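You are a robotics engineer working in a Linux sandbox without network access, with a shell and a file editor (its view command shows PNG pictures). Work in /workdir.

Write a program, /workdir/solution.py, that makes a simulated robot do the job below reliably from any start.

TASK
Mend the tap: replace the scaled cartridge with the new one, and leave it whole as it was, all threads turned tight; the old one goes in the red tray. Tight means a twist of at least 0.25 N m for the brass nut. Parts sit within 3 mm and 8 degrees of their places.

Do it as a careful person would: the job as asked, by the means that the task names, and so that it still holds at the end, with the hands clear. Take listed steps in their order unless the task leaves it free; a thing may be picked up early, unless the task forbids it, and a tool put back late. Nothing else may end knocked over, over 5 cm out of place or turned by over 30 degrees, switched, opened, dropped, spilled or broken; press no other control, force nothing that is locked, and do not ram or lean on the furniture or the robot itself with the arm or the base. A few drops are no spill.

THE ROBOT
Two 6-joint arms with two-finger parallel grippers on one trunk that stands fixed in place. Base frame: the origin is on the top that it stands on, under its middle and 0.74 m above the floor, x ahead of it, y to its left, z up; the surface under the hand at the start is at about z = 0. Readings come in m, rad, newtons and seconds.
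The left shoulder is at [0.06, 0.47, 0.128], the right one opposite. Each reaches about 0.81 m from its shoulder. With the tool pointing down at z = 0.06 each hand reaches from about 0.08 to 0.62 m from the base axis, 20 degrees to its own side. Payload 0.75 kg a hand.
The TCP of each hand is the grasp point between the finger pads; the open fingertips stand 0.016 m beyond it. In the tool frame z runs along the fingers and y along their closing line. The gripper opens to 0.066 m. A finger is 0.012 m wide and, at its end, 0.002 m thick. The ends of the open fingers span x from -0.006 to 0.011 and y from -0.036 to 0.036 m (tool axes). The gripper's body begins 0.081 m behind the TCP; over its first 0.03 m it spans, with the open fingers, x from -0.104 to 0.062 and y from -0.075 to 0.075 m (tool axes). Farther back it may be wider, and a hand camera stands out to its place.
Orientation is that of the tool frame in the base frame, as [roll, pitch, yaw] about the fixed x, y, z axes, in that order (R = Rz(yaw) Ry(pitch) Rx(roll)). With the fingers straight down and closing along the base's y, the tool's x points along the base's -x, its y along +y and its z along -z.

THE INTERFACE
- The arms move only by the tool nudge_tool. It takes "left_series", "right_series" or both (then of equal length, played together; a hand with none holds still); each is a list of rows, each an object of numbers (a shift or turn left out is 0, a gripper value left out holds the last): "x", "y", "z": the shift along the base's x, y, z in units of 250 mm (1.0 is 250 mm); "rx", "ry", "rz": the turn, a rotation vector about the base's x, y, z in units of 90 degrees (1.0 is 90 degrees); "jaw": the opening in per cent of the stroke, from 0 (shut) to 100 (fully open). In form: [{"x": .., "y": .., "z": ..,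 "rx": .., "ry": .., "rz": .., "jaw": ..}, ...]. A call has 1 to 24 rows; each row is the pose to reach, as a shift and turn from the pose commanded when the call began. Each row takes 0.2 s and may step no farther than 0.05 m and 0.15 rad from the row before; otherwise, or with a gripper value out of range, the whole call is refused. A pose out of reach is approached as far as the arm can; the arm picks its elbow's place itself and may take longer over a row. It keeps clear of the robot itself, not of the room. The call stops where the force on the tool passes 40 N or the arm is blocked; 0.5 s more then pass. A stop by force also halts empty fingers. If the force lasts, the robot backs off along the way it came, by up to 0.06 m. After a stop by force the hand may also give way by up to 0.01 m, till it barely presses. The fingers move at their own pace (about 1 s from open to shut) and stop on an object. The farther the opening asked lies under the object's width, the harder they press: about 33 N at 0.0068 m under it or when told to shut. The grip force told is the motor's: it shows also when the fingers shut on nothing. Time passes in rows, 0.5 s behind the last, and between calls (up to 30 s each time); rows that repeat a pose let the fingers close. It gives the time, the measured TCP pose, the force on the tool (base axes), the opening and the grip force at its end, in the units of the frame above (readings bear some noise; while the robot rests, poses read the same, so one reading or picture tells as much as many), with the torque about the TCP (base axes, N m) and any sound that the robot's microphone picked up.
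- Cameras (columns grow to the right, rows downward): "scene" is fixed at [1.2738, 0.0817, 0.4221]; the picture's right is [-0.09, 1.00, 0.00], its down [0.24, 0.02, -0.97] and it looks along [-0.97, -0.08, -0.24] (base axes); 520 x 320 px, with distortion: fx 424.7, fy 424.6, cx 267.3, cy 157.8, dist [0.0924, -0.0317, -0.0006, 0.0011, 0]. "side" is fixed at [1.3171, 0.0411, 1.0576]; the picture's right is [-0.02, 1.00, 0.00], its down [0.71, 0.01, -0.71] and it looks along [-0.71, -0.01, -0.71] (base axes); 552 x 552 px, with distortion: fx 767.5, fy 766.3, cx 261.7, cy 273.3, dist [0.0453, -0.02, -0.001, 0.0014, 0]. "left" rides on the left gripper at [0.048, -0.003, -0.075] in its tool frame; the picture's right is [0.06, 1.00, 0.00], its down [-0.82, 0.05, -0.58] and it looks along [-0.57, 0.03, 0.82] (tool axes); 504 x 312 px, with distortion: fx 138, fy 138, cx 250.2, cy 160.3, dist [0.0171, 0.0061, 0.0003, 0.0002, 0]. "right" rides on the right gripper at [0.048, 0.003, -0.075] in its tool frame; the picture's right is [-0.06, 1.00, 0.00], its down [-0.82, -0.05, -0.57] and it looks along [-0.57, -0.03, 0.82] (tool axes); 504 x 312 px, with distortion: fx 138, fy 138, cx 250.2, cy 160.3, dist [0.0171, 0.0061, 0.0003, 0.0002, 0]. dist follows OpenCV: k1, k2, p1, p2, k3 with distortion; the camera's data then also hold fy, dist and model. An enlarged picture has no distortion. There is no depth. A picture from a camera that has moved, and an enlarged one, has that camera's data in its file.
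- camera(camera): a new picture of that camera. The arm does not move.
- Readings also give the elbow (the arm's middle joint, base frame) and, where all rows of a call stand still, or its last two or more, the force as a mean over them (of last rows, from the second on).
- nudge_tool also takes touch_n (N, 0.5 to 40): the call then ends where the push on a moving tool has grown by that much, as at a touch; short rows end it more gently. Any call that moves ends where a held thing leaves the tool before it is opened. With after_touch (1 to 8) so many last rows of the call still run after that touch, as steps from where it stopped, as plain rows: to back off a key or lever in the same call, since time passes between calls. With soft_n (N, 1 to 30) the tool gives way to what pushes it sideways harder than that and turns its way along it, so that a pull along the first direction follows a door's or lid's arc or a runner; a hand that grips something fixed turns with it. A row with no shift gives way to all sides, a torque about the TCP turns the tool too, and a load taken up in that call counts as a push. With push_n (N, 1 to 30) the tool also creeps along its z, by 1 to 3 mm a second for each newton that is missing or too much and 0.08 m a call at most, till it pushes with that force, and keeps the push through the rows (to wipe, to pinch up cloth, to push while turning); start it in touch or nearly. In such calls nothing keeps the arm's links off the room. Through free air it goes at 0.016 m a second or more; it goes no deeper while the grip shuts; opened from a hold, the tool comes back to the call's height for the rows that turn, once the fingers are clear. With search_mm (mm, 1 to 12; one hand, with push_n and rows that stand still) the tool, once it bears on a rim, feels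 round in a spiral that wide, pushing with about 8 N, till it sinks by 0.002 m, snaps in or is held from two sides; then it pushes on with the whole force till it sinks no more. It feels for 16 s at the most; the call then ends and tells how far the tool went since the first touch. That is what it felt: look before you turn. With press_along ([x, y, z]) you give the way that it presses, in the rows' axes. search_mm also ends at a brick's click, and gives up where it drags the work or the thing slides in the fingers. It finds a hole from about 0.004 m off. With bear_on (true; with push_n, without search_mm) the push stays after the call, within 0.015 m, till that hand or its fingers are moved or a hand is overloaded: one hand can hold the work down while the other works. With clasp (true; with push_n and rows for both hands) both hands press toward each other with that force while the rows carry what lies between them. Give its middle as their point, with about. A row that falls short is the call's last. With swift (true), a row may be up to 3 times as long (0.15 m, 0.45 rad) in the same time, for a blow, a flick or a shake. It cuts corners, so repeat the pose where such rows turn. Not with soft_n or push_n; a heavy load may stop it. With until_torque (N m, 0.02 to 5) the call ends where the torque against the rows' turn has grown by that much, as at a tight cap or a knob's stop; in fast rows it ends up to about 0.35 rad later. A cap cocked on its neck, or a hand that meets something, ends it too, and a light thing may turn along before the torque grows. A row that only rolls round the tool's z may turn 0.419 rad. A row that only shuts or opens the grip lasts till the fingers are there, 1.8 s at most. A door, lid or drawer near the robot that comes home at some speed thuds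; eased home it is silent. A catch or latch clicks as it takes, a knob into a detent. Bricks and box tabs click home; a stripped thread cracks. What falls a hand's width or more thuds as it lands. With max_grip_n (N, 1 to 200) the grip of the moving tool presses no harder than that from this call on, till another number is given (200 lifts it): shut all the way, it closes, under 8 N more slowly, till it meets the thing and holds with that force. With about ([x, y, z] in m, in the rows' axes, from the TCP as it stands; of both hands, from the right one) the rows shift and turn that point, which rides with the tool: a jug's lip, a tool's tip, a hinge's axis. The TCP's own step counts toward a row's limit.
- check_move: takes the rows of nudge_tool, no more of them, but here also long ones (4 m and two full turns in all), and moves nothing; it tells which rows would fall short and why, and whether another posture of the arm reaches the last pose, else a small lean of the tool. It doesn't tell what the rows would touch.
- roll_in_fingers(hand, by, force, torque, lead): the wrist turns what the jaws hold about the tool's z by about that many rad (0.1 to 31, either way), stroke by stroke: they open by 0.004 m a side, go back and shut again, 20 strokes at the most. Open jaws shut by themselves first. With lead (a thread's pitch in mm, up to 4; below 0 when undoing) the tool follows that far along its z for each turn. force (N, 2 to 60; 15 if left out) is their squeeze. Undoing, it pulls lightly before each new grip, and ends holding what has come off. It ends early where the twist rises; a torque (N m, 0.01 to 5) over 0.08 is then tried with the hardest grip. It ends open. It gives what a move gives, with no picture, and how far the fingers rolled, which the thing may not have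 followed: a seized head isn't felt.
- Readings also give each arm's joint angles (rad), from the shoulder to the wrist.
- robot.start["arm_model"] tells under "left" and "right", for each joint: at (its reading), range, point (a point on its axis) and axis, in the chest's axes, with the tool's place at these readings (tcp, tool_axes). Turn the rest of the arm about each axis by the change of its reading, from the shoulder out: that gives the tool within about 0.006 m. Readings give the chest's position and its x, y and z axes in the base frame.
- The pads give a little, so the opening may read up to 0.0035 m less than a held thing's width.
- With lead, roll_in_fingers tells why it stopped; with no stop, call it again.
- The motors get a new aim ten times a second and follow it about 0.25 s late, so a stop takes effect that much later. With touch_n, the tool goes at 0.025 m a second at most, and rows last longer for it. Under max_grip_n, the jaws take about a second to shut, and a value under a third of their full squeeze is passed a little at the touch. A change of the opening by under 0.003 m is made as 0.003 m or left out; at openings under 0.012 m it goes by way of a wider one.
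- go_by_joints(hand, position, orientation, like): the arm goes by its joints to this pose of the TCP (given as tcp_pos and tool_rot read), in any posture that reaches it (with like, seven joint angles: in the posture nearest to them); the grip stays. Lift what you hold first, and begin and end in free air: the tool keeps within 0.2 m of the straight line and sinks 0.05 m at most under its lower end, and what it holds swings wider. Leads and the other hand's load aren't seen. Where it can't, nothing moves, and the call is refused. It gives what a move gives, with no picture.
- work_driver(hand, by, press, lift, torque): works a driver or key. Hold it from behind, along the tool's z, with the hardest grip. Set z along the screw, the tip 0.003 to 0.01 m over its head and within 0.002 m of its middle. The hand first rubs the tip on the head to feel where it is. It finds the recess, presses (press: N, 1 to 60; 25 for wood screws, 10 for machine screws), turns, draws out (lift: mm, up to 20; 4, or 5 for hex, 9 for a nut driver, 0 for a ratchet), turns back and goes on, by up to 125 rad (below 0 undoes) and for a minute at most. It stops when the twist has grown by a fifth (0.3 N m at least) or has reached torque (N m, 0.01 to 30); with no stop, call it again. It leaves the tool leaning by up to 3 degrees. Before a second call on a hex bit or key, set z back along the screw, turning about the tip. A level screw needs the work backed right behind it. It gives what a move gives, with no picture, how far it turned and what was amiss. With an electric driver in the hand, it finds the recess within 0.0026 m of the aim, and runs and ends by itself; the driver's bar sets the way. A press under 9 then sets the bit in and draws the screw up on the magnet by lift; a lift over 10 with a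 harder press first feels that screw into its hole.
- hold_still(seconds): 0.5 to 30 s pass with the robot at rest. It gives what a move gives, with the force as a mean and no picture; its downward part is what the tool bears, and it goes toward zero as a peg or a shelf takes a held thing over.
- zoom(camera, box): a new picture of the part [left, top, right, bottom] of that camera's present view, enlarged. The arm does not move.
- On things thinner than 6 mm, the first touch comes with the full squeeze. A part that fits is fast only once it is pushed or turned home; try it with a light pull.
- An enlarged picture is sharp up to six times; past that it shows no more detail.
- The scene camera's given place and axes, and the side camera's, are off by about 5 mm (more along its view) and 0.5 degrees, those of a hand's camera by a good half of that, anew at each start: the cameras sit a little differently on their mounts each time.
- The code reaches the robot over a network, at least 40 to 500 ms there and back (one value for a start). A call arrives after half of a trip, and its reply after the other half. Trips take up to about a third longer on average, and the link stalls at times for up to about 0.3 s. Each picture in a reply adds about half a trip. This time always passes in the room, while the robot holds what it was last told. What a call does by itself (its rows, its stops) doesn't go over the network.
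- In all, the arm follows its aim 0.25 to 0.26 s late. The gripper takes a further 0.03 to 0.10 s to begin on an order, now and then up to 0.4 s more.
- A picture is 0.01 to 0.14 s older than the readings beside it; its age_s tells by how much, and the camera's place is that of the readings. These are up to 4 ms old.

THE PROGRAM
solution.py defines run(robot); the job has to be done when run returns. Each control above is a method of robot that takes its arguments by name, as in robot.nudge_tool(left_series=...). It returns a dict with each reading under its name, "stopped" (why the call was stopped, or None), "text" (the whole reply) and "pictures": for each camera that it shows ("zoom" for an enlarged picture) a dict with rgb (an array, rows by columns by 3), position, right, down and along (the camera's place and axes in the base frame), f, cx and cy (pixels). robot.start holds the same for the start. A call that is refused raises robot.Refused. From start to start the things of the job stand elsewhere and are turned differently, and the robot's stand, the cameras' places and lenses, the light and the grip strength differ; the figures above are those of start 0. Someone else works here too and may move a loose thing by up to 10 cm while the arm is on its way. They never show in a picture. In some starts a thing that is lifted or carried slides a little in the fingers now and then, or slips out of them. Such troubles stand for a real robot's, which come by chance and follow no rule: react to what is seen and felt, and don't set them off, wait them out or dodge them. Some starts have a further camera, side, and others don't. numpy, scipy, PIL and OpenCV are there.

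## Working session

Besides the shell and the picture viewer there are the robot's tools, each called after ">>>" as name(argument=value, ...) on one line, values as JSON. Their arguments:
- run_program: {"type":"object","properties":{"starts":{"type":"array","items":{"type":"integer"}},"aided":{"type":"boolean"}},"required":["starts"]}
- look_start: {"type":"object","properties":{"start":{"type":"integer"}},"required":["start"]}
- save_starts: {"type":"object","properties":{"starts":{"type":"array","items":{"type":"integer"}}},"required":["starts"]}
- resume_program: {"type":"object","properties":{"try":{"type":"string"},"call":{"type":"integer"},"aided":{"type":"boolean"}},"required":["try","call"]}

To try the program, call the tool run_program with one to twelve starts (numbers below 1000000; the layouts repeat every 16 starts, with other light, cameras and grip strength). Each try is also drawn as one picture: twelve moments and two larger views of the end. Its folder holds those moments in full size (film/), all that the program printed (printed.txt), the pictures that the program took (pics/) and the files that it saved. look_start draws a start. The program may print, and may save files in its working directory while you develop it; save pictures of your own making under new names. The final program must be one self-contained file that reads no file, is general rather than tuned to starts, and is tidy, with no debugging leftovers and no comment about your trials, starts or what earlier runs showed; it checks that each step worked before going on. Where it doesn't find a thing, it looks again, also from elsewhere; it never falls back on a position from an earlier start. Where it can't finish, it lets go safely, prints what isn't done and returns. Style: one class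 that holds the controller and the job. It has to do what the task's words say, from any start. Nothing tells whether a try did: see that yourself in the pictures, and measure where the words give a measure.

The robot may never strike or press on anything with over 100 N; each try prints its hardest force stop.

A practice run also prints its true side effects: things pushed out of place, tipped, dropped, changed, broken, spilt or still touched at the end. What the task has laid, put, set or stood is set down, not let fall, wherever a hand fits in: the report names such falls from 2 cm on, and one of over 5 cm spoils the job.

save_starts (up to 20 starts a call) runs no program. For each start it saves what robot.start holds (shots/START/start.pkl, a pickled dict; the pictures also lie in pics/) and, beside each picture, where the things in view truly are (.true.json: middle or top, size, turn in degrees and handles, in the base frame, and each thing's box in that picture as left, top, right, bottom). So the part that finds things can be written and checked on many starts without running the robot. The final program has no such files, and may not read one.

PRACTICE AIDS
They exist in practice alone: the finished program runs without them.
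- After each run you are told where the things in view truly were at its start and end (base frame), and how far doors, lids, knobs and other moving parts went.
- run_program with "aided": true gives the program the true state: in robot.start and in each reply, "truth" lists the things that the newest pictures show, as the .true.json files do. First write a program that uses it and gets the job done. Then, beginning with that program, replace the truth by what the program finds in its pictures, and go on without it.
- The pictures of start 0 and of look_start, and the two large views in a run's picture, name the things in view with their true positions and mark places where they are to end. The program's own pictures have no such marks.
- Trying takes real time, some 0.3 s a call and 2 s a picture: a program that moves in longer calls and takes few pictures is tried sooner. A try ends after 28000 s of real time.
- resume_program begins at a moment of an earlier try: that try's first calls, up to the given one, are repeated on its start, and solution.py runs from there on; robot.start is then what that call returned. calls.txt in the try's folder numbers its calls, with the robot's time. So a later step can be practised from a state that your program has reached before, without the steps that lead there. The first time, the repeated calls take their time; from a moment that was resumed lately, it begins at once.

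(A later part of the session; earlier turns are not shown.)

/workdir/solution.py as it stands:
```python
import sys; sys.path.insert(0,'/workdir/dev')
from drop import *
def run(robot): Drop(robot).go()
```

```bash
cd /workdir; cat src/5_see.py
```

```text
    # ---- Seeing ----

    @staticmethod
    def given_pose(shot):
        return rigid([shot["right"], shot["down"], shot["along"]], shot["position"])

    def picture(self, camera, shot):
        rgb = np.asarray(shot["rgb"], np.float32)
        f, c = np.array([shot["f"], shot.get("fy", shot["f"])]), np.array([shot["cx"], shot["cy"]]) - 0.5
        pic = dict(camera=camera, rgb=rgb, f=f, c=c, dist=np.array(shot.get("dist", np.zeros(5)), float), least=0.8,
                   field=1.3 * ((np.maximum(c, rgb.shape[1::-1] - c) / f) ** 2).sum(), given=self.given_pose(shot))
        if camera in self.arms:
            pic.update(q=self.joints(camera), opening=self.now[camera + "_gripper_width"])
        self.place_camera(pic, self.state)
        pic["mask"] = self.hidden(pic, [])
        return pic

    def look(self, camera):
        return self.picture(camera, self.call("camera", camera=camera)["pictures"][camera])

    def close_up(self, camera, point, radius):
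        """An enlarged picture of what lies within that radius of the point."""
        wide = self.picture(camera, self.shots[camera])
        size = np.array(wide["rgb"].shape[1::-1])
        uv = project(wide, point + radius * np.vstack([np.eye(3), -np.eye(3)]))
        half = size * np.clip((np.ptp(uv, axis=0) / size).max(), 0.18, 1) / 2
        middle = ((uv.min(0) + uv.max(0)) / 2).clip(half, size - half)
        box = np.r_[middle - half, middle + half].round().astype(int).tolist()
        return self.picture(camera, self.call("zoom", camera=camera, box=box)["pictures"]["zoom"])

    def place_camera(self, pic, state):
        """Sets the picture's camera pose by that state; gives how it moves with the state."""
        camera, moves = pic["camera"], np.zeros((6, STATES))
        if camera in self.arms:
            tool, points, axes = self.forward(camera, pic["q"] + state[AT[camera]])
            eye = state[AT[camera + " eye"]]
            pic["tool"] = nudged(tool, state[AT["jitter"]])
            pic["T"] = pic["tool"] @ self.mount[camera] @ pose(rot(eye[3:]), eye[:3])
            moves[:, AT[camera]] = np.vstack([np.cross(points, axes).T, axes.T])
            moves[:, AT[camera + " eye"]] = twists(pic["T"])
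            moves[:, AT["jitter"]] = twists(pose(p=tool[:3, 3]))
        else:
            pic["T"] = pic["given"] @ pose(rot(state[AT[camera]][3:]), state[AT[camera]][:3])
            moves[:, AT[camera]] = twists(pic["T"])
        return moves

    def hidden(self, pic, names):
        """A mask of what the fingers and these things cover."""
        mask = np.zeros(pic["rgb"].shape[:2], np.uint8)
        for name in names:
            for solid in SOLIDS[name]:
                paint(mask, pic, put(self.pose_of(name), outline(solid)))
        if "tool" in pic:
            for side in (-1, 1):
                paint(mask, pic, put(pic["tool"], (FINGER + [0, pic["opening"] / 2, 0]) * [1, side, 1]))
        return mask

    def register(self, pic, reaches=(10, 5, 3)):
        """Corrects the state by the boxes' edges in a picture, sought within so many pixels in turn.
        Gives, for each box, how many edge points agree and how many were in view."""
        camera, before, cov = pic["camera"], self.state, self.cov.copy()
        cov[AT["jitter"], AT["jitter"]] = np.diag(SPREADS["jitter"]) ** 2
        if camera in self.arms:
            moved = np.abs(pic["q"] - self.last_joints[camera])[:5].sum()
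            cov[AT[camera], AT[camera]] += np.eye(6) * 0.002 ** 2 * moved
            self.last_joints[camera] = pic["q"]
        tall = self.things(but=BOXES) + [self.held] * bool(self.held)
        state, agreed = before.copy(), {}
        for reach in reaches:
            self.place_camera(pic, state)
            mask = cv2.dilate(self.hidden(pic, tall), np.ones((5, 5)))
            edges = {box: find_edges(pic, box, flat(*state[AT[box]]), reach, mask) for box in BOXES}
            for spread in np.maximum(reach / np.array([3, 6, 9]) - 0.3, 0.4):
                moves = self.place_camera(pic, state)
                H, b = np.zeros((STATES, STATES)), np.zeros(STATES)
                for box, (E, at, normal, in_view) in edges.items():
                    agreed[box] = 0, in_view
                    if len(E) < 6:
                        continue
                    T, side = flat(*state[AT[box]]), E[:, 10].astype(int)
                    error, rate = edge_errors(pic, T, E, at, normal)
                    J = -rate @ moves
                    J[:, AT[box]] += rate @ twists(pose(p=T[:3, 3]))[:, [0, 1, 5]]
                    shared = np.bincount(side)[side] * (0.18 if box == "tray" else 0.03)
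                    weight = 1 / (1 + (error / (1.5 * spread)) ** 2) / (spread ** 2 + shared)
                    H += J.T @ (J * weight[:, None])
                    b += J.T @ (weight * (J @ (state - before) - error))
                    agreed[box] = int((np.abs(error) < 1).sum()), in_view
                after = np.linalg.solve(np.eye(STATES) + cov @ H, cov)
                state = before + after @ b
        state[AT["jitter"]] = after[AT["jitter"], :] = after[:, AT["jitter"]] = 0
        self.state, self.cov = state, (after + after.T) / 2
        self.place_camera(pic, state)
        return agreed

    def doubt(self, box, shift, turn):
        """Allows that a box may have moved by about so much."""
        self.cov[AT[box], AT[box]] += np.diag([shift, shift, turn]) ** 2

    def see(self):
        """A new picture from the hand in use, by which the hand finds where it is."""
        pic = self.look(self.hand)
        for box, (agreed, in_view) in self.register(pic).items():
            if box in LOOKS and agreed < 0.3 * in_view - 6:
                self.find_again(box, pic)
        return pic

    def find_work_place(self, pics):
        """Finds the mat with the tap and the tray on it in the fixed cameras' pictures; tells whether it did."""
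        state, cov = self.state, self.cov
        for _, T in seek(pics, LOOKS["work place"], flat(0.4, 0, 0), [0.022, 0.022, 0, 0, 0, TURN / 48],
                         [14, 22, 0, 0, 0, 24], doubt=0, tries=8):
            self.state, together = state.copy(), np.zeros((STATES, 3))
            for box, middle in (("plate", [0, 0, 0]), ("mat", [0.015, -0.005, 0]), ("tray", [-0.175, 0.025, 0])):
                dx, dy, _ = T[:3, :3] @ middle
                self.state[AT[box]] = T[0, 3] + dx, T[1, 3] + dy, yaw_of(T)
                together[AT[box]] = np.array([[1, 0, -dy], [0, 1, dx], [0, 0, 1]]) * [0.02, 0.02, 0.06]
            self.cov = cov + together @ together.T
            agreed, in_view = np.sum([self.register(pic, (14, 7, 4, 3))["mat"] for pic in pics], 0)
            if agreed > max(0.55 * in_view, 50):
                return True
            self.state, self.cov = state, cov
            for pic in pics:
                self.place_camera(pic, state)
        return False

    def find_again(self, box, pic):
        """Finds the tray or the tap's plate anew, if the picture shows its colours and its edges elsewhere."""
        state, cov = self.state.copy(), self.cov.copy()
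        score, T = seek([pic], LOOKS[box], self.where(box), [0.008, 0.008, 0, 0, 0, 0.1], [15, 15, 0, 0, 0, 7])[0]
        if score > max(0.7, rating([pic], LOOKS[box], self.where(box)[None], 0)[0] + 0.05):
            self.state[AT[box]] = *T[:2, 3], yaw_of(T)
            self.doubt(box, 0.006, 0.1)
            agreed, in_view = self.register(pic)[box]
            if agreed < max(0.5 * in_view, 25):
                self.state, self.cov = state, cov
                self.place_camera(pic, state)

    def find_leaflet(self, pics):
        """Finds the leaflet behind the mat. Unseen, it is taken to stand right at the mat's edge."""
        for pic in pics:
            self.place_camera(pic, self.state)
        look, edge = LOOKS["leaflet"], self.where("mat") @ flat(0, BOXES["mat"][1] / 2, 0)
        score, T = max((seek([pic], look, edge @ flat(0, 0.096, 0), [0.012, 0.012, 0, 0, 0, 0.05], [25, 8, 0, 0, 0, 10],
                             axes=edge[:3, :3], doubt=0)[0] for pic in pics), key=lambda fit: fit[0])
        showing = [pic for pic in pics if rating([pic], look, T[None], 0.01) > 0.45]
        if score > SURE and showing:
            self.leaflet = seek(showing, look, T, [0.01, 0.01, 0, 0, 0, 0.05], [0] * 6, doubt=0, tries=1)[0][1]
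        elif self.leaflet is None:
            self.leaflet = edge

    def in_sight(self, pic, P, but=()):
        """Which of the points the camera sees past the things that it knows of."""
        rays = P[:, None] + unit(pic["T"][:3, 3] - P)[:, None] * np.r_[0.002:0.1:0.004, 0.1:0.5:0.01][:, None]
        before = length(rays - P[:, None]) < length(pic["T"][:3, 3] - P)[:, None]
        return inside(pic, project(pic, P)) & ~(before & (self.clearance(rays, but, True) < -0.001)).any(1)

    def match(self, name, pic, T, steps, counts=(0,) * 6, **how):
        """The likeness and the pose of a part near the pose T, by what can be seen of it there."""
        shown = self.in_sight(pic, put(T, LOOKS[name][:, :3]), [name])
        if shown.mean() < 0.1:
            return 0.0, T
        how = dict(dict(pivot=PARTS[name].middle, tries=1 + any(counts)), **how)
        score, T = seek([pic], LOOKS[name][shown], T, steps, counts, **how)[0]
        return score * min(shown.mean() / 0.3, 1), T

    def locate(self, name):
        """Finds a loose part anew from the hand over it; raises Retry if it isn't about where it was."""
        self.see()
        part, T = PARTS[name], self.loose[name]
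        pic = self.close_up(self.hand, self.middle_of(name), part.size + 0.012)
        if not self.stands(name):
            score, found = self.match(name, pic, T, [0.002, 0.002, 0.0015, 0.03, 0.03, 0.1], [6, 6, 1, 0, 0, 3])
        else:
            T = flat(*T[:2, 3], yaw_of(T), self.floor(T[:3, 3]))
            search = [0.002, 0.002, 0.0003, 0, 0, 0.1 * (part.period > 0)], [7, 7, 0, 0, 0, 3]
            score, found = self.match(name, pic, T, *search)
            if name == "lever":
                tipped = self.match(name, pic, T @ TIPPED, *search)
                score, found = tipped if tipped[0] > score + 0.03 else (score, found)
        if score < SURE or self.mistaken(name, [pic], found):
            raise Retry(f"the {self.lose(name)} isn't where it was")
        self.loose[name] = found
        self.trails.pop(name, None)

    @staticmethod
    def mistaken(name, pics, T):
        """Whether what was taken for one cartridge has the colours of the other."""
        old, new = (rating(pics, LOOKS[kind], T[None], 0)[0] for kind in (OLD, NEW))
        return {OLD: new - old, NEW: old - new}.get(name, 0) > 0.05

    def suspects(self, last, pics):
        """The spots where a part that was last seen there is likeliest: where the pictures show something unknown, and on the tap."""
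        sheet = put(self.where("mat"), vector(*np.meshgrid(np.arange(-0.42, 0.45, 0.003), np.arange(-0.185, 0.3, 0.003)), 0.022))
        found = []
        for pic in pics:
            mask = self.hidden(pic, self.things(["plate"]))
            paint(mask, pic, put(self.leaflet, on_leaflet(*grid([-0.215, 0.21], [0, 1]))))
            found.append(clutter(pic, sheet, cv2.dilate(mask, np.ones((5, 5)))))
        odd, shown = np.sum(found, 0)
        strength, spots = odd / (shown + 0.5), []
        for hand in self.arms:
            strength[length((sheet - self.shoulder(hand))[..., :2]) < 0.16] = 0
        for _ in range(8):
            spot = sheet.reshape(-1, 3)[strength.argmax()]
            spots.append((strength.max(), np.r_[spot[:2], self.floor(spot) + 0.02]))
            strength[length(sheet - spot) < 0.035] = 0
        on_tap = put(self.where("plate"), [[0.01, 0, 0.115], [0.075, 0, 0.09]])
        spots += [(0.3, spot) for spot in on_tap if last[2] > 0.06 and length((spot - last)[:2]) < 0.12]
        return [spot for _, spot in sorted(spots, key=lambda pair: 0.5 * length((pair[1] - last)[:2]) - pair[0])]

    def guesses(self, name, spot):
        """Many poses in which a part could have come to rest about a spot."""
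        part, random, on_tap = PARTS[name], np.random.default_rng(0), spot[2] > 0.06
        count, radius = (120000, 0.04) if on_tap else (50000, 0.03 if name == "lever" else 0.022)
        attitudes = random.choice([turns for turns in part.attitudes if not any(0 < abs(turn) < 1 for turn in turns)], count // 3)
        R = Rotation.random(count, random_state=0).as_matrix()
        R[:count // 3] = rot(vector(0, 0, random.uniform(0, TURN, count // 3))) @ tilted(attitudes)
        poses = pose(R, spot + random.uniform(-1, 1, (count, 3)) * [radius, radius, 0.045]) @ pose(p=-part.middle)
        poses = poses if on_tap else self.landed(name, poses)
        room = self.room_around(name, poses, True)
        poses = poses[(room > -0.005) & ((room < 0.005) | (not on_tap))]
        if on_tap:
            seated = self.seat(name) @ flat(0, 0, random.uniform(0, TURN, 20000), random.exponential(0.01, 20000))
            poses = np.vstack([poses, jolted(seated, part.middle, random.normal(size=(20000, 6)) * [0.003, 0.003, 0, 0.15, 0.15, 0])])
        return poses

    def examine(self, name, spot):
        """Looks closely at a spot from two sides. Gives the likeness and the pose of the part that would fit there best."""
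        part, pics = PARTS[name], []
        for roll in (-0.8, 0.8):
            self.lookout(spot, spot[2] + 0.11, roll)
            self.see()
            pics.append(self.close_up(self.hand, spot, part.size + 0.025))
        pics.append(self.close_up("scene", spot, part.size + 0.025))
        pics = [pic for pic in pics if self.in_sight(pic, spot + circle(0.02, 0.01, 8)).mean() > 0.4]
        poses = self.guesses(name, spot)
        if len(pics) < 2 or not len(poses):
            return 0.0, None
        T = climb(pics, LOOKS[name], poses, part.middle)
        if T[2, 2] > 0.99 and spot[2] < 0.06:
            T = pose(flat(0, 0, yaw_of(T))[:3, :3], put(T, part.middle)) @ pose(p=-part.middle)
        scores = sorted(self.match(name, pic, T, [0.0012] * 3 + [0.025] * 3)[0] for pic in pics)
        return np.mean(scores[-2:]) * (not self.mistaken(name, pics, T)), T

    def search(self, name):
        """Looks for a lost part: around its last place and over each end of the mat, with either hand.
        If what it found proves a mistake, it goes on where it left off."""
        afresh = name not in self.trails
        last, tried = self.trails.setdefault(name, (self.lost[name], []))
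        self.set_jaw(JAW)
        self.move(self.raised(self.tool(), max(self.tool()[2, 3] + 0.02, 0.19)))
        for hand in sorted(self.arms, key=lambda hand: hand != self.hand):
            self.take_over(hand)
            pics = []
            for point in (last, *put(self.where("mat"), [[0.18, -0.08, 0], [-0.18, -0.08, 0]])):
                for roll in (-0.9, 0.9):
                    self.lookout(point, 0.23, roll)
                    pics.append(self.see())
                fits = [(SURE, None)]
                for spot in [spot for spot in self.suspects(last, pics)
                             if all(by != hand or length(spot - old) > 0.015 for by, old in tried)][:3]:
                    if fits[0][0] < CERTAIN:
                        tried.append((hand, spot))
                        fits = sorted(fits + [self.examine(name, spot)], key=lambda fit: -fit[0])
                if fits[0][0] > SURE:
                    if fits[0][0] > CERTAIN:
                        del self.trails[name]
                    self.loose[name] = fits[0][1]
                    del self.lost[name]
                    return
        del self.trails[name]
        raise (GiveUp if afresh else Retry)(f"the {name} can't be found")

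    def measure_hold(self):
        """Sees how the held part sits between the fingers. It may have slid there, and the lever's hub may have
        rolled; that it has swung is believed only if that fits clearly better."""
        name, spin = self.held, 0.03 * (self.held == "lever")
        for _ in range(3):
            pic = dict(self.close_up(self.hand, self.middle_of(name), min(PARTS[name].size, 0.035) + 0.005), least=0.4)
            slid, swung = (self.match(name, pic, pic["tool"] @ self.hold, [0.002, 0.0004, 0.002, 0, swing, spin], [3, 0, 5, 0, swings, 2],
                                      pivot=put(inv(self.hold), PAD * UP), axes=pic["tool"][:3, :3])
                           for swing, swings in ((0.015 * (not spin), 0), (0.06, 10)))
            (score, T), before = swung if swung[0] > slid[0] + 0.04 else slid, self.hold
            if score > 0.45:
                self.hold = inv(pic["tool"]) @ T
            if length(gap(before, self.hold)[:3]) < 0.007:
                break

    def seen_on_tap(self, name):
        """The likeness and the pose of a part on the tap, as the scene camera sees it from the side."""
        pic = self.close_up("scene", self.middle_of(name), 0.04)
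        return self.match(name, pic, self.pose_of(name), [0.0015, 0, 0.0015, 0, 0.03, 0], [2, 0, 10, 0, 0, 0],
                          axes=flat(0, 0, yaw_of(pic["T"]))[:3, :3], doubt=0.005)

    def rise_of(self, name):
        """How much higher a part sits on the tap than it, or the old cartridge, did at first."""
        score, T = self.seen_on_tap(name)
        first_score, first_height = self.heights[OLD if name == NEW else name]
        if score < 0.6 * first_score:
            raise Retry(f"the {self.lose(name)} isn't seen on its seat")
        return T[2, 3] - first_height
```

```bash
cd /workdir; cat src/2_vision.py
```

```text
# ---- Pictures: dicts with rgb, the camera's pose T, its lens and what has been worked out. ----

def project(pic, P):
    return through_lens(pic, put(inv(pic["T"]), P))


def through_lens(pic, Q):
    z = np.maximum(Q[..., 2], 1e-4)
    x, y = Q[..., 0] / z, Q[..., 1] / z
    if pic["dist"].any():
        k1, k2, p1, p2, k3 = pic["dist"]
        r = np.minimum(x * x + y * y, pic["field"])
        g = 1 + r * (k1 + r * (k2 + r * k3))
        x, y = x * g + 2 * p1 * x * y + p2 * (r + 2 * x * x), y * g + p1 * (r + 2 * y * y) + 2 * p2 * x * y
    return np.stack([x, y], -1) * pic["f"] + pic["c"]


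def on_level(pic, uv, z):
    """Where the rays through these pixels meet the height z."""
    seen = (np.asarray(uv, float) - pic["c"]) / pic["f"]
    xy = cv2.undistortPoints(seen.reshape(-1, 1, 2), np.eye(3), pic["dist"]).reshape(-1, 2)
    way, eye = vector(*xy.T, 1) @ pic["T"][:3, :3].T, pic["T"][:3, 3]
    return eye + way * ((z - eye[2]) / way[:, 2].clip(None, -1e-3))[:, None]


def sample(image, uv, how=cv2.INTER_LINEAR):
    uv = uv.astype(np.float32)
    return cv2.remap(image, uv[..., 0], uv[..., 1], how, borderMode=cv2.BORDER_REPLICATE)


def inside(pic, uv, margin=1):
    return ((uv > margin) & (uv < np.array(pic["rgb"].shape[1::-1]) - 1 - margin)).all(-1)


def paint(mask, pic, P):
    """Marks the hull of the points in the mask."""
    P = P[put(inv(pic["T"]), P)[:, 2] > 0.002]
    if len(P) > 2:
        cv2.fillConvexPoly(mask, cv2.convexHull(project(pic, P).clip(-3000, 3000).round().astype(np.int32)), 1)


def blueness(logs):
    return logs[..., 2] - logs[..., 0]


def redness(logs):
    return logs[..., 0] - logs[..., 1]


def ramp(value, none, full):
    return ((value - none) / (full - none)).clip(0, 1)


# ---- The edges of the mat, the tap's plate and the tray tell the cameras where they are. ----

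def box_edges(name, eye):
    """Points on a box's outline as seen from the eye: place, direction, outward, radius, side."""
    long, wide, foot, top, r, step = BOXES[name]
    rows = []
    for side, out in enumerate(circle(1, 0, 4)):
        half, run = (wide / 2, long) if side % 2 else (long / 2, wide)
        along = np.cross(UP, out)
        z = foot + r if eye @ out > half else top - r
        for s in np.linspace(0.01 - run / 2, run / 2 - 0.01, int(run / step)):
            rows.append(np.r_[out * (half - r) + along * s + z * UP, along, out, r, side])
    return np.array(rows)


def limb(E, T, eye):
    """Where the view grazes the rounded edges E of a box at T; their directions; outward."""
    P, along, out = put(T, E[:, :3]), E[:, 3:6] @ T[:3, :3].T, E[:, 6:9] @ T[:3, :3].T
    across = unit(np.cross(along, P - eye))
    across *= np.where(dot(across, out) < 0, -1, 1)[:, None]
    return P + across * E[:, 9:10], along, across


def edge_score(name, a, b):
    """How much the log colours a inside and b outside look like that box's edge."""
    brighter = (b - a).mean(-1)
    if name == "mat":
        return np.minimum(blueness(a - b) - 0.2, brighter) * (redness(b) < 0.3) * (blueness(a) > 0.25)
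    if name == "plate":
        return (blueness(b - a) - 0.12) * (redness(a) < 0.15) * (brighter > -0.3) * (blueness(b) > 0.3)
    return (redness(a - b) - 0.3) * (redness(a) > 0.3)


def find_edges(pic, name, T, reach, mask):
    """Seeks the box's outline within reach pixels: the points found, their pixels and normals,
    and how many were in view."""
    E = box_edges(name, put(inv(T), pic["T"][:3, 3]))
    P, along, across = limb(E, T, pic["T"][:3, 3])
    at = project(pic, P)
    along = unit(project(pic, P + 1e-4 * along) - at)
    normal = along[:, ::-1] * [1, -1]
    normal *= np.sign(dot(normal, project(pic, P + 1e-4 * across) - at))[:, None]
    s = np.arange(-reach - 4, reach + 4.01, 0.5)
    uv = at[:, None] + s[:, None] * normal[:, None]
    colour = sum(sample(pic["rgb"], uv + k * along[:, None]) for k in (-1, 0, 1)) / 3
    free = inside(pic, uv) & (put(inv(pic["T"]), P)[:, 2:] > 0.01) & (sample(mask, uv, cv2.INTER_NEAREST) == 0)
    free = free & np.roll(free, 5, 1) & np.roll(free, -5, 1) & (np.abs(s) <= reach)
    logs = gaussian_filter1d(np.log(colour + 12), 1.2, axis=1)
    score = edge_score(name, np.roll(logs, 5, 1), np.roll(logs, -5, 1)) * free * (1 - 0.5 * (s / reach) ** 2).clip(0)
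    i, j = np.arange(len(E)), score.argmax(1)
    found = score[i, j] > 0.05
    j = j.clip(8, len(s) - 9)
    near = colour[i[:, None], j[:, None] + np.arange(-8, 9)]
    change = np.array([-1.0, 0, 1]) if name == "plate" else (near[:, -3:].mean(1) - near[:, :3].mean(1))[:, None]
    slope = gaussian_filter1d(dot(near, change), 1.3, axis=1, order=1, mode="nearest")
    k = slope[:, 1:-1].argmax(1) + 1
    before, peak, after = slope[i, k - 1], slope[i, k], slope[i, k + 1]
    fine = (0.5 * (before - after) / np.minimum(before - 2 * peak + after, -1e-9)).clip(-1, 1)
    at = at + (s[j] + 0.5 * (k - 8 + fine))[:, None] * normal
    return E[found], at[found], normal[found], int(free[:, len(s) // 2].sum())


def edge_errors(pic, T, E, at, normal):
    """How far the outline lies from the edges found (pixels), and how that changes as the box moves."""
    P = limb(E, T, pic["T"][:3, 3])[0]
    expected = project(pic, P)
    rate = np.stack([dot(project(pic, P + 1e-5 * way) - expected, normal) / 1e-5 for way in np.eye(3)], 1)
    return dot(expected - at, normal), np.hstack([rate, np.cross(P, rate)])


# ---- Things are found by their looks: points on their edges and on their coloured faces. ----

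EDGE, SKEW, BLUE, VIVID, RED, BRASS, DARK, PALE = range(8)


def layers(pic, blur):
    """Per pixel: the direction of an edge (as a doubled angle) and how far it is of each colour."""
    if "layers" not in pic:
        logs = cv2.GaussianBlur(np.log(pic["rgb"] + 20), (0, 0), 0.8)
        dy, dx = np.gradient(logs, axis=(0, 1))
        xx, yy, xy = (cv2.GaussianBlur(dot(a, b), (0, 0), 0.7) for a, b in ((dx, dx), (dy, dy), (dx, dy)))
        strength = xx + yy + 0.04 ** 2
        blue, red, light = blueness(logs), redness(logs), logs.mean(-1)
        pic["layers"] = {0: np.stack([
            (xx - yy) / strength, 2 * xy / strength, ramp(blue, 0.25, 0.5), ramp(logs[..., 2] - logs[..., 1], 0.28, 0.42),
            ramp(red, 0.3, 0.6), ramp(-blue, 0.2, 0.5) * ramp(red, 0.55, 0.35), ramp(light, 4.1, 3.7),
            ramp(light, 4.3, 4.8) * ramp(np.abs(blue), 0.45, 0.25)], -1).astype(np.float32)}
    if blur not in pic["layers"]:
        pic["layers"][blur] = cv2.GaussianBlur(pic["layers"][0], (0, 0), blur)
    return pic["layers"][blur]


def marks(P, layer, weight, along=UP, faces=(UP, UP), cone=0.0):
    """Rows of a look: place, direction, two faces of which one must face the eye within a cone (its
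    cosine), layer and weight (below 0: anything but that colour)."""
    columns = [np.broadcast_to(v, P.shape) for v in (P, along, *faces)]
    return np.hstack(columns + [np.tile([cone, layer, weight / len(P)], (len(P), 1))])


def slanted(slope, n):
    """Directions all round, rising by that angle."""
    return circle(np.cos(slope), np.sin(slope), n)


def rim(r, z, weight, slopes=(0, 1.57), cone=0.0, n=24):
    """A round edge between two faces whose normals rise by these angles."""
    return marks(circle(r, z, n), EDGE, weight, np.cross(UP, circle(1, 0, n)), [slanted(a, n) for a in slopes], cone)


def curve(profile, weight, n=32):
    """A smooth round face (r, z, slope), which shows as an edge where the view grazes it; it has no direction."""
    return np.vstack([marks(circle(r, z, n), EDGE, 8 * weight / len(profile), 0, [slanted(a, n)] * 2) for r, z, a in profile])


def wall(r, foot, top, weight):
    return curve([(r, z, 0) for z in np.linspace(foot, top, 4)], weight)


def ridge(a, b, weight, faces=(UP, UP), n=6):
    return marks(np.linspace(a, b, n), EDGE, weight, unit(np.subtract(b, a)), faces)


def bar(T, half, weight, n):
    """The long edges of a box at T, and those of its far end."""
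    x, y, z = T[:3, :3].T * np.array(half)[:, None]
    rows = []
    for a, b in ((y, z), (z, -y), (-y, -z), (-z, y)):
        rows += [ridge(T[:3, 3] + a + b - 0.8 * x, T[:3, 3] + a + b + 0.8 * x, weight, unit(np.array([a, b])), n),
                 ridge(T[:3, 3] + x + a - 0.6 * b, T[:3, 3] + x + a + 0.6 * b, weight * length(b) / half[0], unit(np.array([a, x])), 3)]
    return np.vstack(rows)


def face(layer, r, z, weight, slope=1.57, n=12):
    return marks(circle(r, z, n), layer, weight, faces=[slanted(slope, n)] * 2, cone=0.15)


def speck(at, layer, r=0.0026):
    rows = np.vstack([rim(r, 0, 0.25, (1.57, 1.57), 0.2, 8), face(layer, r / 2, 0, 0.15, n=4)])
    rows[:, :3] += at
    return rows


def cartridge_look(body):
    return [rim(0.0119, 0.0412, 1), rim(0.012, 0.0345, 0.6, (0.6, 0.6), 0.5), rim(0.017, 0.0346, 1),
            rim(0.0172, 0.0046, 0.5, (0, -1.57)), rim(0.0174, 0.0076, 0.4, (0, 0)), rim(0.0174, 0.0112, 0.4, (0, 0)),
            wall(0.0175, 0.013, 0.032, 0.6), bar(pose(rot([0, -TURN / 4, 0]), 0.0523 * UP), [0.009, 0.0045, 0.0045], 0.2, 4),
            face(body, 0.015, 0.035, 0.4), face(body, 0.0175, 0.022, 1.5, 0)]


def on_leaflet(*spots):
    """Points given by how far they lie along the leaflet (m) and up it (0 to 1)."""
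    return np.array([[x + 0.004, -0.003, 0] + up * LEAFLET_SLOPE for x, up in spots])


LOOKS = {name: np.vstack(rows) for name, rows in {
    "work place": [marks(grid([-0.22, -0.1, 0.1, 0.16, 0.25], [-0.1, -0.07, 0.09], [MAT_TOP]), BLUE, 1),
                   marks(grid(np.linspace(-0.22, 0.25, 8), [-0.135, 0.125], [0]), BLUE, -0.7),
                   marks(grid([-0.255, 0.285], [-0.09, 0, 0.08], [0]), BLUE, -0.4),
                   marks(grid([-0.21, -0.175, -0.14], [-0.02, 0.025, 0.07], [0.025]), RED, 1),
                   marks(grid([-0.055, 0.055], [-0.04, 0.04], [PLATE_TOP]), BLUE, -0.3)],
    "tray": [marks(grid([-0.04, 0, 0.04], [-0.05, 0, 0.05], [0.025]), RED, 1),
             marks(grid([-0.058, 0.058], [-0.05, 0, 0.05], [0.025]), RED, -0.3),
             marks(grid([-0.04, 0, 0.04], [-0.068, 0.068], [0.025]), RED, -0.3)],
    "plate": [marks(grid([-0.06, 0, 0.06], [-0.046, 0.046], [PLATE_TOP]), BLUE, -1),
              marks(grid([-0.06, 0, 0.06], [-0.046, 0.046], [PLATE_TOP]), RED, -0.3),
              marks(grid([-0.082, 0.082], [-0.045, -0.03, 0.03, 0.045], [MAT_TOP]), BLUE, 0.5),
              marks(grid([-0.06, -0.03, 0.03, 0.06], [-0.067, 0.067], [MAT_TOP]), BLUE, 0.5)],
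    "leaflet": [marks(on_leaflet(*grid([0.062, 0.074], [0.14, 0.23, 0.32]), *grid([0.1, 0.14], [0.13, 0.33]), (-0.076, 0.17),
                                 (-0.04, 0.1), (-0.02, 0.085), (-0.06, 0.2), (-0.18, 0.615), (-0.15, 0.575)), DARK, 1),
                marks(on_leaflet(*grid(np.linspace(-0.13, 0.19, 6), [0.03, 0.95]), *grid([0.04, -0.09], [0.25, 0.33]),
                                 (0.17, 0.12), (0.17, 0.34), (-0.13, 0.72), (0.1, 0.7), (0, 0.7)), PALE, 1),
                marks(on_leaflet((0.034, 0.71), (0.05, 0.68), (0.067, 0.71)), BRASS, 0.3),
                *[ridge(*on_leaflet(a, b), 0.2) for a, b in (((0.054, 0.13), (0.054, 0.33)), ((0.06, 0.11), (0.145, 0.11)),
                                                             ((0.06, 0.352), (0.145, 0.352)))],
                *[ridge(*on_leaflet(a, b), 0.35, n=12) for a, b in (((-0.2, 1), (0.2, 1)), ((-0.2, 0), (0.2, 0)),
                                                                    ((-0.212, 0.35), (-0.212, 1)), ((0.208, 0.3), (0.208, 1)))]],
    "lever": [rim(0.0197, 0.025, 0.9, (0.6, 1.57)), rim(0.0228, 0.0205, 0.4, (0, 0.6)), wall(0.023, 0.002, 0.018, 0.4),
              rim(0.0227, 0.0005, 0.9, (0, -1.57)), rim(0.009, 0, 0.6, (-1.57, -1.57), 0.2),
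              bar(pose(rot([0, -0.14, 0]), [0.059, 0, 0.0265]), [0.036, 0.0099, 0.003], 0.5, 10),
              speck([0.008, 0.0058, 0.025], RED), speck([0.008, -0.0058, 0.025], VIVID)],
    "dome": [rim(0.014, 0.032, 1, (1.57, 1.57), 0.1), rim(0.028, 0.024, 0.7, (0, 0.3)), wall(0.028, 0.002, 0.022, 0.5),
             curve([(0.02 + 0.008 * np.cos(a), 0.023 + 0.008 * np.sin(a), a) for a in (0.25, 0.55, 0.85, 1.15)], 0.6),
             rim(0.028, 0, 1, (0, -1.57)), rim(0.0265, 0, 0.6, (-1.57, -1.57), 0.2),
             rim(0.0138, 0.0288, 0.7, (-1.83, -1.83), 0.78)],
    "nut": [rim(0.0127, 0.02, 1, (1.57, 1.57), 0.1), rim(0.024, 0.02, 1), wall(0.025, 0.003, 0.017, 0.4), rim(0.0247, 0, 1, (0, -1.57)),
            rim(0.0222, 0, 0.6, (-1.57, -1.57), 0.2), rim(0.0127, 0.0165, 0.8, (-1.9, -1.9), 0.68),
            face(BRASS, 0.018, 0.02, 0.6), face(BRASS, 0.023, 0, 0.6, -1.57), face(BRASS, 0.025, 0.01, 0.5, 0)],
    OLD: cartridge_look(BRASS),
    NEW: cartridge_look(VIVID) + [face(PALE, 0.009, 0.042, 0.4), face(RED, 0.0177, 0.009, 0.5, 0)],
}.items()}


def visible(look, eyes):
    """How much each mark of a look counts for eyes at these places in its frame."""
    P = look[:, :3]
    far = np.sqrt(dot(eyes, eyes)[:, None] - 2 * eyes @ P.T + dot(P, P))
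    facing = np.maximum(*[eyes @ n.T - dot(n, P) for n in (look[:, 6:9], look[:, 9:12])]) / far
    smooth = ~look[:, 3:6].any(1)
    return np.where(smooth, 1.6 - 10 * np.abs(facing), 8 * (facing - look[:, 12])).clip(0, 1) * np.abs(look[:, 14])


def likeness(pic, look, poses, blur=0):
    """How well the picture shows a thing of that look at each pose: 0 for chance, 1 at best. It is
    lower where less than the picture's least share of the thing would show."""
    if len(poses) > 600:
        return np.concatenate([likeness(pic, look, part, blur) for part in np.array_split(poses, len(poses) // 500 + 1)])
    look, T = look.astype(np.float32), (inv(pic["T"]) @ poses).astype(np.float32)
    weights = visible(look, -dot(np.swapaxes(T[:, :3, :3], 1, 2), T[:, None, :3, 3]))
    i, j = np.nonzero(weights)
    smooth, layer = ~look[:, 3:6].any(1), look[j, 13].astype(int)
    Q = (T[:, :3, :3] @ look[:, :3].T + T[:, :3, 3:])[i, :, j]
    A = (T[:, :3, :3] @ np.where(smooth[:, None], look[:, 6:9], look[:, 3:6]).T)[i, :, j]
    nx, ny = np.where(smooth[j], A.T[:2], np.cross(Q, A).T[:2])
    uv = through_lens(pic, Q)
    seen = inside(pic, uv)
    u, v = (uv + 0.5).astype(int).T * seen
    weight, maps = weights[i, j] * seen * (pic["mask"][v, u] == 0), layers(pic, blur)
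    value = maps[v, u, layer]
    value = np.where(layer == EDGE, (value * (nx * nx - ny * ny) + maps[v, u, SKEW] * 2 * nx * ny) / (nx * nx + ny * ny + 1e-12), value)
    value = np.where(look[j, 14] < 0, 1 - value, value)
    total, shown = (np.bincount(i, w, len(poses)) for w in (weight * value, weight))
    return total / np.maximum(shown, pic["least"] * weights.sum(1) + 1e-9)


def rating(pics, look, poses, within):
    """The likeness over several pictures, blurred so that a pose may be off by about so much."""
    far = [np.median(length(poses[:, :3, 3] - pic["T"][:3, 3])) for pic in pics]
    return np.mean([likeness(pic, look, poses, round(min(0.5 * within * pic["f"][0] / d, 8)))
                    for pic, d in zip(pics, far)], 0)


def seek(pics, look, T, steps, counts, pivot=np.zeros(3), axes=np.eye(3), doubt=0.01, tries=2):
    """Seeks a thing so many steps either way from the pose T: three shifts along the axes and three turns
    about them, round its pivot. Going far costs doubt. Gives the fits as (likeness, pose), the best first."""
    random, free = np.random.default_rng(0), np.flatnonzero(steps)
    scale = (np.kron(np.eye(2), axes) * steps)[:, free]

    def merit(x, within):
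        return rating(pics, look, jolted(T, pivot, x @ scale.T), within * steps[0]) - doubt * np.log1p(dot(x, x))

    seeds = grid(*[np.arange(-counts[k], counts[k] + 1) for k in free])
    score, fits = merit(seeds, 1), []
    for _ in range(tries):
        x, cov = seeds[score.argmax()], 0.5 * np.eye(len(free))
        score[length(seeds - x) < 2.5] = -1
        for _ in range(9):
            tried = random.multivariate_normal(x, cov, 160)
            best = tried[np.argsort(-merit(tried, np.sqrt(cov[0, 0])))[:16]]
            cov = 0.15 * cov + 0.85 * (best - x).T @ (best - x) / len(best)
            x = best.mean(0)
        fits.append((merit(x[None], 0)[0], jolted(T, pivot, scale @ x)))
    return sorted(fits, key=lambda fit: -fit[0])


def climb(pics, look, poses, pivot):
    """The pose that fits best, bred from the best of many by ever smaller jolts."""
    random, step = np.random.default_rng(0), 0.003
    poses = poses[np.argsort(-rating(pics, look, poses, 0.004))[:1500]]
    while step > 0.0006:
        jolts = random.normal(size=(len(poses), 6000 // len(poses) + 2, 6)) * np.repeat([0.7 * step, 25 * step], 3)
        jolts[:, 0] = 0
        brood = jolted(poses[:, None], pivot, jolts)
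        score = rating(pics, look, brood.reshape(-1, 4, 4), step).reshape(len(poses), -1)
        best = np.argsort(-score.max(1))[:len(poses) * 2 // 5 + 1]
        poses, step = brood[best, score.argmax(1)[best]], 0.78 * step
    return poses[0]


def clutter(pic, P, mask):
    """For a sheet of points 3 mm apart: how full of edges in all directions the unmasked picture is
    around each, as it is at a part but not at a straight edge; and how much of it shows there."""
    dy, dx = np.gradient(cv2.GaussianBlur(np.log(pic["rgb"] + 20), (0, 0), 0.7), axis=(0, 1))
    xx, yy, xy = dot(dx, dx), dot(dy, dy), dot(dx, dy)
    strength = xx + yy + 0.15 ** 2
    maps = np.stack([xx + yy, xx - yy, 2 * xy, strength], -1) * ((mask == 0) / strength)[..., None]
    uv = project(pic, P)
    shown = inside(pic, uv) & (put(inv(pic["T"]), P)[..., 2] > 0.02)
    disc = cv2.getStructuringElement(cv2.MORPH_ELLIPSE, (19, 19))
    sheet = cv2.filter2D(sample(cv2.GaussianBlur(maps, (0, 0), 1), uv) * shown[..., None], -1, disc / disc.sum())
    return sheet[..., 0] - length(sheet[..., 1:3]), sheet[..., 3]
```

```bash
cd /workdir; cp -r src src_034; cp dev/tap.py solution.py; cat dev/h2.py dev/drop.py; ls runs/034_start121
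```

```text
import pickle, time, traceback, numpy as np, cv2
import tap
from tap import *
np.set_printoptions(precision=1,suppress=True,linewidth=170)
TN={'lever':'tap lever','dome':'cover dome','nut':'brass nut','old cartridge':'scaled cartridge','new cartridge':'new cartridge'}
CENTRE={'lever':(.0365,0,.0175),'dome':(0,0,.016),'nut':(0,0,.01),OLD:(0,0,.031),NEW:(0,0,.031)}
def true_name(truth,name):
    if TN[name] in truth: return TN[name]
    for k in truth:
        if name=='nut' and 'nut' in k: return k
def true_tap(truth):
    t=truth['tap body']; return flat(t['centre'][0],t['centre'][1],np.radians(t['yaw']))@pose(p=[-0.028,0,0])
KEEP=('robot','pics','snaps','log')
deg=lambda T:np.degrees(np.arccos(np.clip(T[2,2],-1,1)))
class Dev(TapMender):
    SAVE=True
    def __init__(s,robot,load=None,n=None):
        s.pics=[]; s.snaps={}; s.log=[]
        if load:
            s.__dict__.update(pickle.loads(pickle.load(open(load,'rb'))[n])); s.robot=robot
            if 'right_tcp_pos' in robot.start: s.now=robot.start
            return
        s.n=0; s.step=0; s.truth={}; s.fresh=set(); s.tag=''
        super().__init__(robot); s.aided=bool(robot.start.get('truth')); s.take(robot.start)
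    def take(s,r):
        if r.get('truth') is None: return
        s.fresh=set()
        for t in r['truth']:
            if 'centre' in t: s.truth[t['name']]=t; s.fresh.add(t['name'])
    def say(s,*a): print(f"[{s.n} {s.now.get('t',0):.0f}s]",*a)
    def call(s,name,**a):
        try: r=super().call(name,**a)
        finally: s.n+=1
        if r.get('stopped'): s.say('STOP',name,r['stopped'][:90])
        odd=[l for l in r['text'].split('\n') if l and not l.startswith(('hardest press','left_','right_','chest','t:','stops so','stopped','right joints','left joints'))]
        if odd and name not in('camera','zoom'): s.say('TEXT',name,[o[:140] for o in odd])
        s.take(r)
        if s.hand and 'right_tcp_pos' in r:
            s.log.append((s.n,name,r['t'],s.hand,s.tool(),s.opening(),r[s.hand+'_contact_force'],r[s.hand+'_moment'],s.tag))
        return r
    def keep(s,p,kind):
        if s.SAVE:
            s.pics.append(dict(pic=p,kind=kind,n=s.n,tag=s.tag,truth={k:s.truth[k] for k in s.truth},fresh=set(s.fresh),state=s.state.copy(),held=s.held,hold=s.hold,on_tap=dict(s.on_tap),loose=dict(s.loose),lost=dict(s.lost),leaflet=s.leaflet))
            if len(s.pics)>3: s.pack(s.pics[-4])
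    def pack(s,e):
        p=e['pic']
        if 'png' not in p: e['pic']={k:v for k,v in p.items() if k not in('rgb','layers','mask')}; e['pic']['png']=cv2.imencode('.jpg',p['rgb'].astype(np.uint8),[1,97,cv2.IMWRITE_JPEG_SAMPLING_FACTOR,cv2.IMWRITE_JPEG_SAMPLING_FACTOR_444])[1]
    def look(s,c):
        p=super().look(c); s.keep(p,'wide'); return p
    def close_up(s,c,point,r):
        p=super().close_up(c,point,r); s.keep(p,'zoom'); return p
    def find_leaflet(s,pics):
        super().find_leaflet(pics)
        if s.aided and 'tap leaflet' in s.truth:
            l=s.truth['tap leaflet']; L=flat(*l['centre'][:2],np.radians(l['yaw']))@pose(p=[0,-.0965,0]); D=inv(L)@inv(s.frame())@s.leaflet
            s.say('leaflet err',D[:2,3]*1e3,'%.1f'%np.degrees(yaw_of(D)))
    def bear_down(s,f):
        r=super().bear_down(f); s.show(f'bore {f}'); return r
    def register(s,pic,reaches=(10,5,3)):
        before=s.tool() if s.hand==pic['camera'] else None; pl=s.where('plate')
        a=super().register(pic,reaches)
        if before is not None:
            d=gap(inv(pl)@before,inv(s.where('plate'))@s.tool())
            bad=sum(v[0] for v in a.values())<.6*sum(v[1] for v in a.values())
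            if length(d[:3])>.0025 or sum(v[0] for v in a.values())<.4*sum(v[1] for v in a.values()): s.say('reg','BAD' if bad else '',d[:3]*1e3,list(a.values()))
        return a
    def frame(s):
        return s.where('plate')@inv(true_tap(s.truth)) if 'tap body' in s.truth else np.eye(4)
    def at(s,P): return (put(inv(s.where('plate')),P)*1e3).round().astype(int)
    def err(s,name,T):
        k=true_name(s.truth,name) if s.aided else None
        if T is None: return ''
        msg=f'tilt {deg(T):.0f}'
        if not k: return msg
        t=s.truth[k]; e=(put(T,CENTRE[name])-put(s.frame(),t['centre']))*1e3; per=np.degrees(PARTS[name].period)
        msg+=f"/{t['tilt']} err {e}"
        if per and t['tilt']<30: msg+=' yaw %.0f'%((np.degrees(yaw_of(inv(s.frame())@T))-t['yaw']+per/2)%per-per/2)
        return msg+('' if k in s.fresh else ' (stale)')
    def match(s,name,pic,T,steps,*a,**k):
        r=super().match(name,pic,T,steps,*a,**k); s.last=r[0]; s.lasts=getattr(s,'lasts',[])[-5:]+[round(float(r[0]),2)]; return r
    def locate(s,name):
        s.tag='locate '+name; s.lasts=[]
        try: super().locate(name)
        finally: s.say(f'locate {name} {s.lasts}',*([s.at(s.middle_of(name)),s.err(name,s.loose[name])] if name in s.loose else []))
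    def examine(s,name,spot):
        s.tag='examine '+name; score,T=super().examine(name,spot)
        s.say(f'examine {name} {score:.2f} spot',s.at(spot),s.err(name,T)); return score,T
    def search(s,name):
        s.tag='search '+name; s.say('search',name,s.at(s.lost[name])); return super().search(name)
    def suspects(s,last,pics):
        r=super().suspects(last,pics); k=true_name(s.truth,next(iter(s.lost))) if s.aided else None
        if k:
            c=put(s.frame(),s.truth[k]['centre']); d=[length((x-c)[:2]) for x in r]; s.say('suspects: truth',s.at(c),'tilt',s.truth[k]['tilt'],'rank',int(np.argmin(d)),'off %.0f'%(min(d)*1e3),'' if k in s.fresh else '(stale)')
        return r
    def find_again(s,box,pic):
        b=s.where(box); super().find_again(box,pic); s.say("find_again",box,gap(b,s.where(box))[:2]*1e3)
    def measure_hold(s):
        s.tag='hold '+str(s.held); before=s.hold; s.lasts=[]; super().measure_hold(); d=gap(before,s.hold)
        s.say(f"hold {s.held} {s.lasts} d",d[[0,2]]*1e3,'%.1f'%np.degrees(d[4]),s.err(s.held,s.pose_of(s.held)))
    def show(s,tag):
        T=inv(s.where('plate'))@s.tool(); h=s.hand
        s.say(tag,h[0],T[:3,3]*1e3,'tilt',np.degrees(T[:2,2]),'hd %.0f'%np.degrees(np.arctan2(-T[1,0],-T[0,0])),'F',s.now[h+'_contact_force'],'Mz',s.now[h+'_moment'][2],'w',s.opening())
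    def close_on(s,name,grasp):
        try: return super().close_on(name,grasp)
        finally: s.show('closed on '+name)
    def lower(s,yaw):
        n=s.n; r=super().lower(yaw); s.show(f'lowered {s.held} high {r*1e3:.1f} calls {s.n-n}'); return r
    def seen_on_tap(s,name):
        s.tag='seat '+name; score,T=super().seen_on_tap(name); ref=s.heights.get(OLD if name==NEW else name,(0,PARTS[name].seat))
        s.say(f'seen {name} {score:.2f} rise {(T[2,3]-ref[1])*1e3:.1f}',s.err(name,T)); return score,T
    def spin(s,angle,step=0.4,**how):
        r0=s.roll(); r=super().spin(angle,step,**how)
        if s.opening()<0.055: s.show(f'spin {s.roll()-r0:.2f}')
        return r
    def let_go(s):
        s.show(f'let go {s.held} tilt {deg(s.pose_of(s.held)):.0f}'); return super().let_go()
    def steps(s): return super().steps()[s.step:]
    def free_hand(s):
        s.snaps[s.n]=pickle.dumps({k:v for k,v in s.__dict__.items() if k not in KEEP}); return super().free_hand()
    def attempt(s,step,*args):
        s.say('=====',step.__name__,*args); s.tag=step.__name__
        r=super().attempt(step,*args); s.step+=1
        return r
    def go(s):
        import sys,io
        real=sys.stdout; sys.stdout=buf=io.StringIO()
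        try: s.mend()
        except Exception: traceback.print_exc(file=sys.stdout)
        finally:
            sys.stdout=real; text=buf.getvalue(); open('full.txt','w').write(text)
            print('\n'.join(l[:150].replace('; trying again','') for l in text.split('\n') if l and (l[0]!='[' or 'leant' in l or 'STOP' in l and 'torque grew' not in l and 'left the tool' not in l))[-700:])
            for e in s.pics: s.pack(e)
            pickle.dump(s.snaps,open('snaps.pkl','wb')); pickle.dump(s.pics,open('data.pkl','wb')); pickle.dump(s.log,open('log.pkl','wb'))
            s.say('end; cpu %.0f s'%time.process_time())
def unpack(e):
    p=dict(e['pic']); p['rgb']=cv2.imdecode(p['png'],1).astype(np.float32); p['mask']=TapMender.hidden(None,p,[]); p['least']=.8; return p
def mind(e):
    b=TapMender.__new__(TapMender); b.state=e['state']; b.arm_radius=.026; b.held=e['held']; b.hold=e['hold']; b.lost=dict(e.get('lost',{}))
    b.on_tap=dict(e['on_tap']) if isinstance(e['on_tap'],dict) else {n:np.eye(4) for n in e['on_tap']}; b.loose={}
    for n,v in e['loose'].items(): b.loose[n]=b.landed(n,flat(*v[1])) if isinstance(v,tuple) else v
    if e.get('leaflet') is not None: b.leaflet=e['leaflet']
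    else: l=e['truth']['tap leaflet']; b.leaflet=b.where('plate')@inv(true_tap(e['truth']))@flat(*l['centre'][:2],np.radians(l['yaw']))@pose(p=[0,-.0965,0])
    return b
from h2 import *
class Drop(Dev):
    P=.45; MOST=6; fuse=None; drops=0; rng=None
    def close_on(s,name,grasp):
        s.fuse=None; super().close_on(name,grasp)
        if s.rng is None: s.rng=np.random.default_rng(int(abs(s.shots['scene']['f'])*1000))
        if s.drops<s.MOST and s.rng.random()<s.P*(1 if s.fresh_step else .3): s.fuse=s.rng.uniform(.02,.2) if s.rng.random()<.7 else s.rng.uniform(.02,.06)
        s.fresh_step=False
    def attempt(s,step,*a):
        s.fresh_step=True; return super().attempt(step,*a)
    def let_go(s):
        s.fuse=None; return super().let_go()
    def lower(s,yaw):
        s.fuse=None; return super().lower(yaw)
    def nudge(s,steps,jaw=None,**how):
        if s.held and s.fuse is not None and jaw is None:
            run=np.cumsum(length(np.diff(np.vstack([[0,0,0],np.array(steps)[:,:3]]),axis=0)))
            if run[-1]>s.fuse:
                k=int(np.searchsorted(run,s.fuse))+1; s.fuse=None; s.drops+=1; steps=(list(steps)+[steps[-1]]*4)[:min(k+2,24)]
                rows=[dict(zip(("x","y","z","rx","ry","rz"),map(float,st/np.repeat([.25,np.pi/2],3)))) for st in steps]
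                for r in rows[k:]: r['jaw']=min(100,100*(s.held_width+.01)/JAW)
                s.call('nudge_tool',**{s.hand+'_series':rows}); s.aim=s.resting_aim(); s.tied=False; s.call('hold_still',seconds=1.5)
                s.say('DROP',s.held,s.at(s.middle_of(s.held)))
                raise Retry(f'dropped {s.lose(s.held)}')
            s.fuse-=run[-1]
        return super().nudge(steps,jaw,**how)
calls.txt
data.pkl
film
film.png
full.txt
log.pkl
pics
printed.txt
snaps.pkl
solution.py
```

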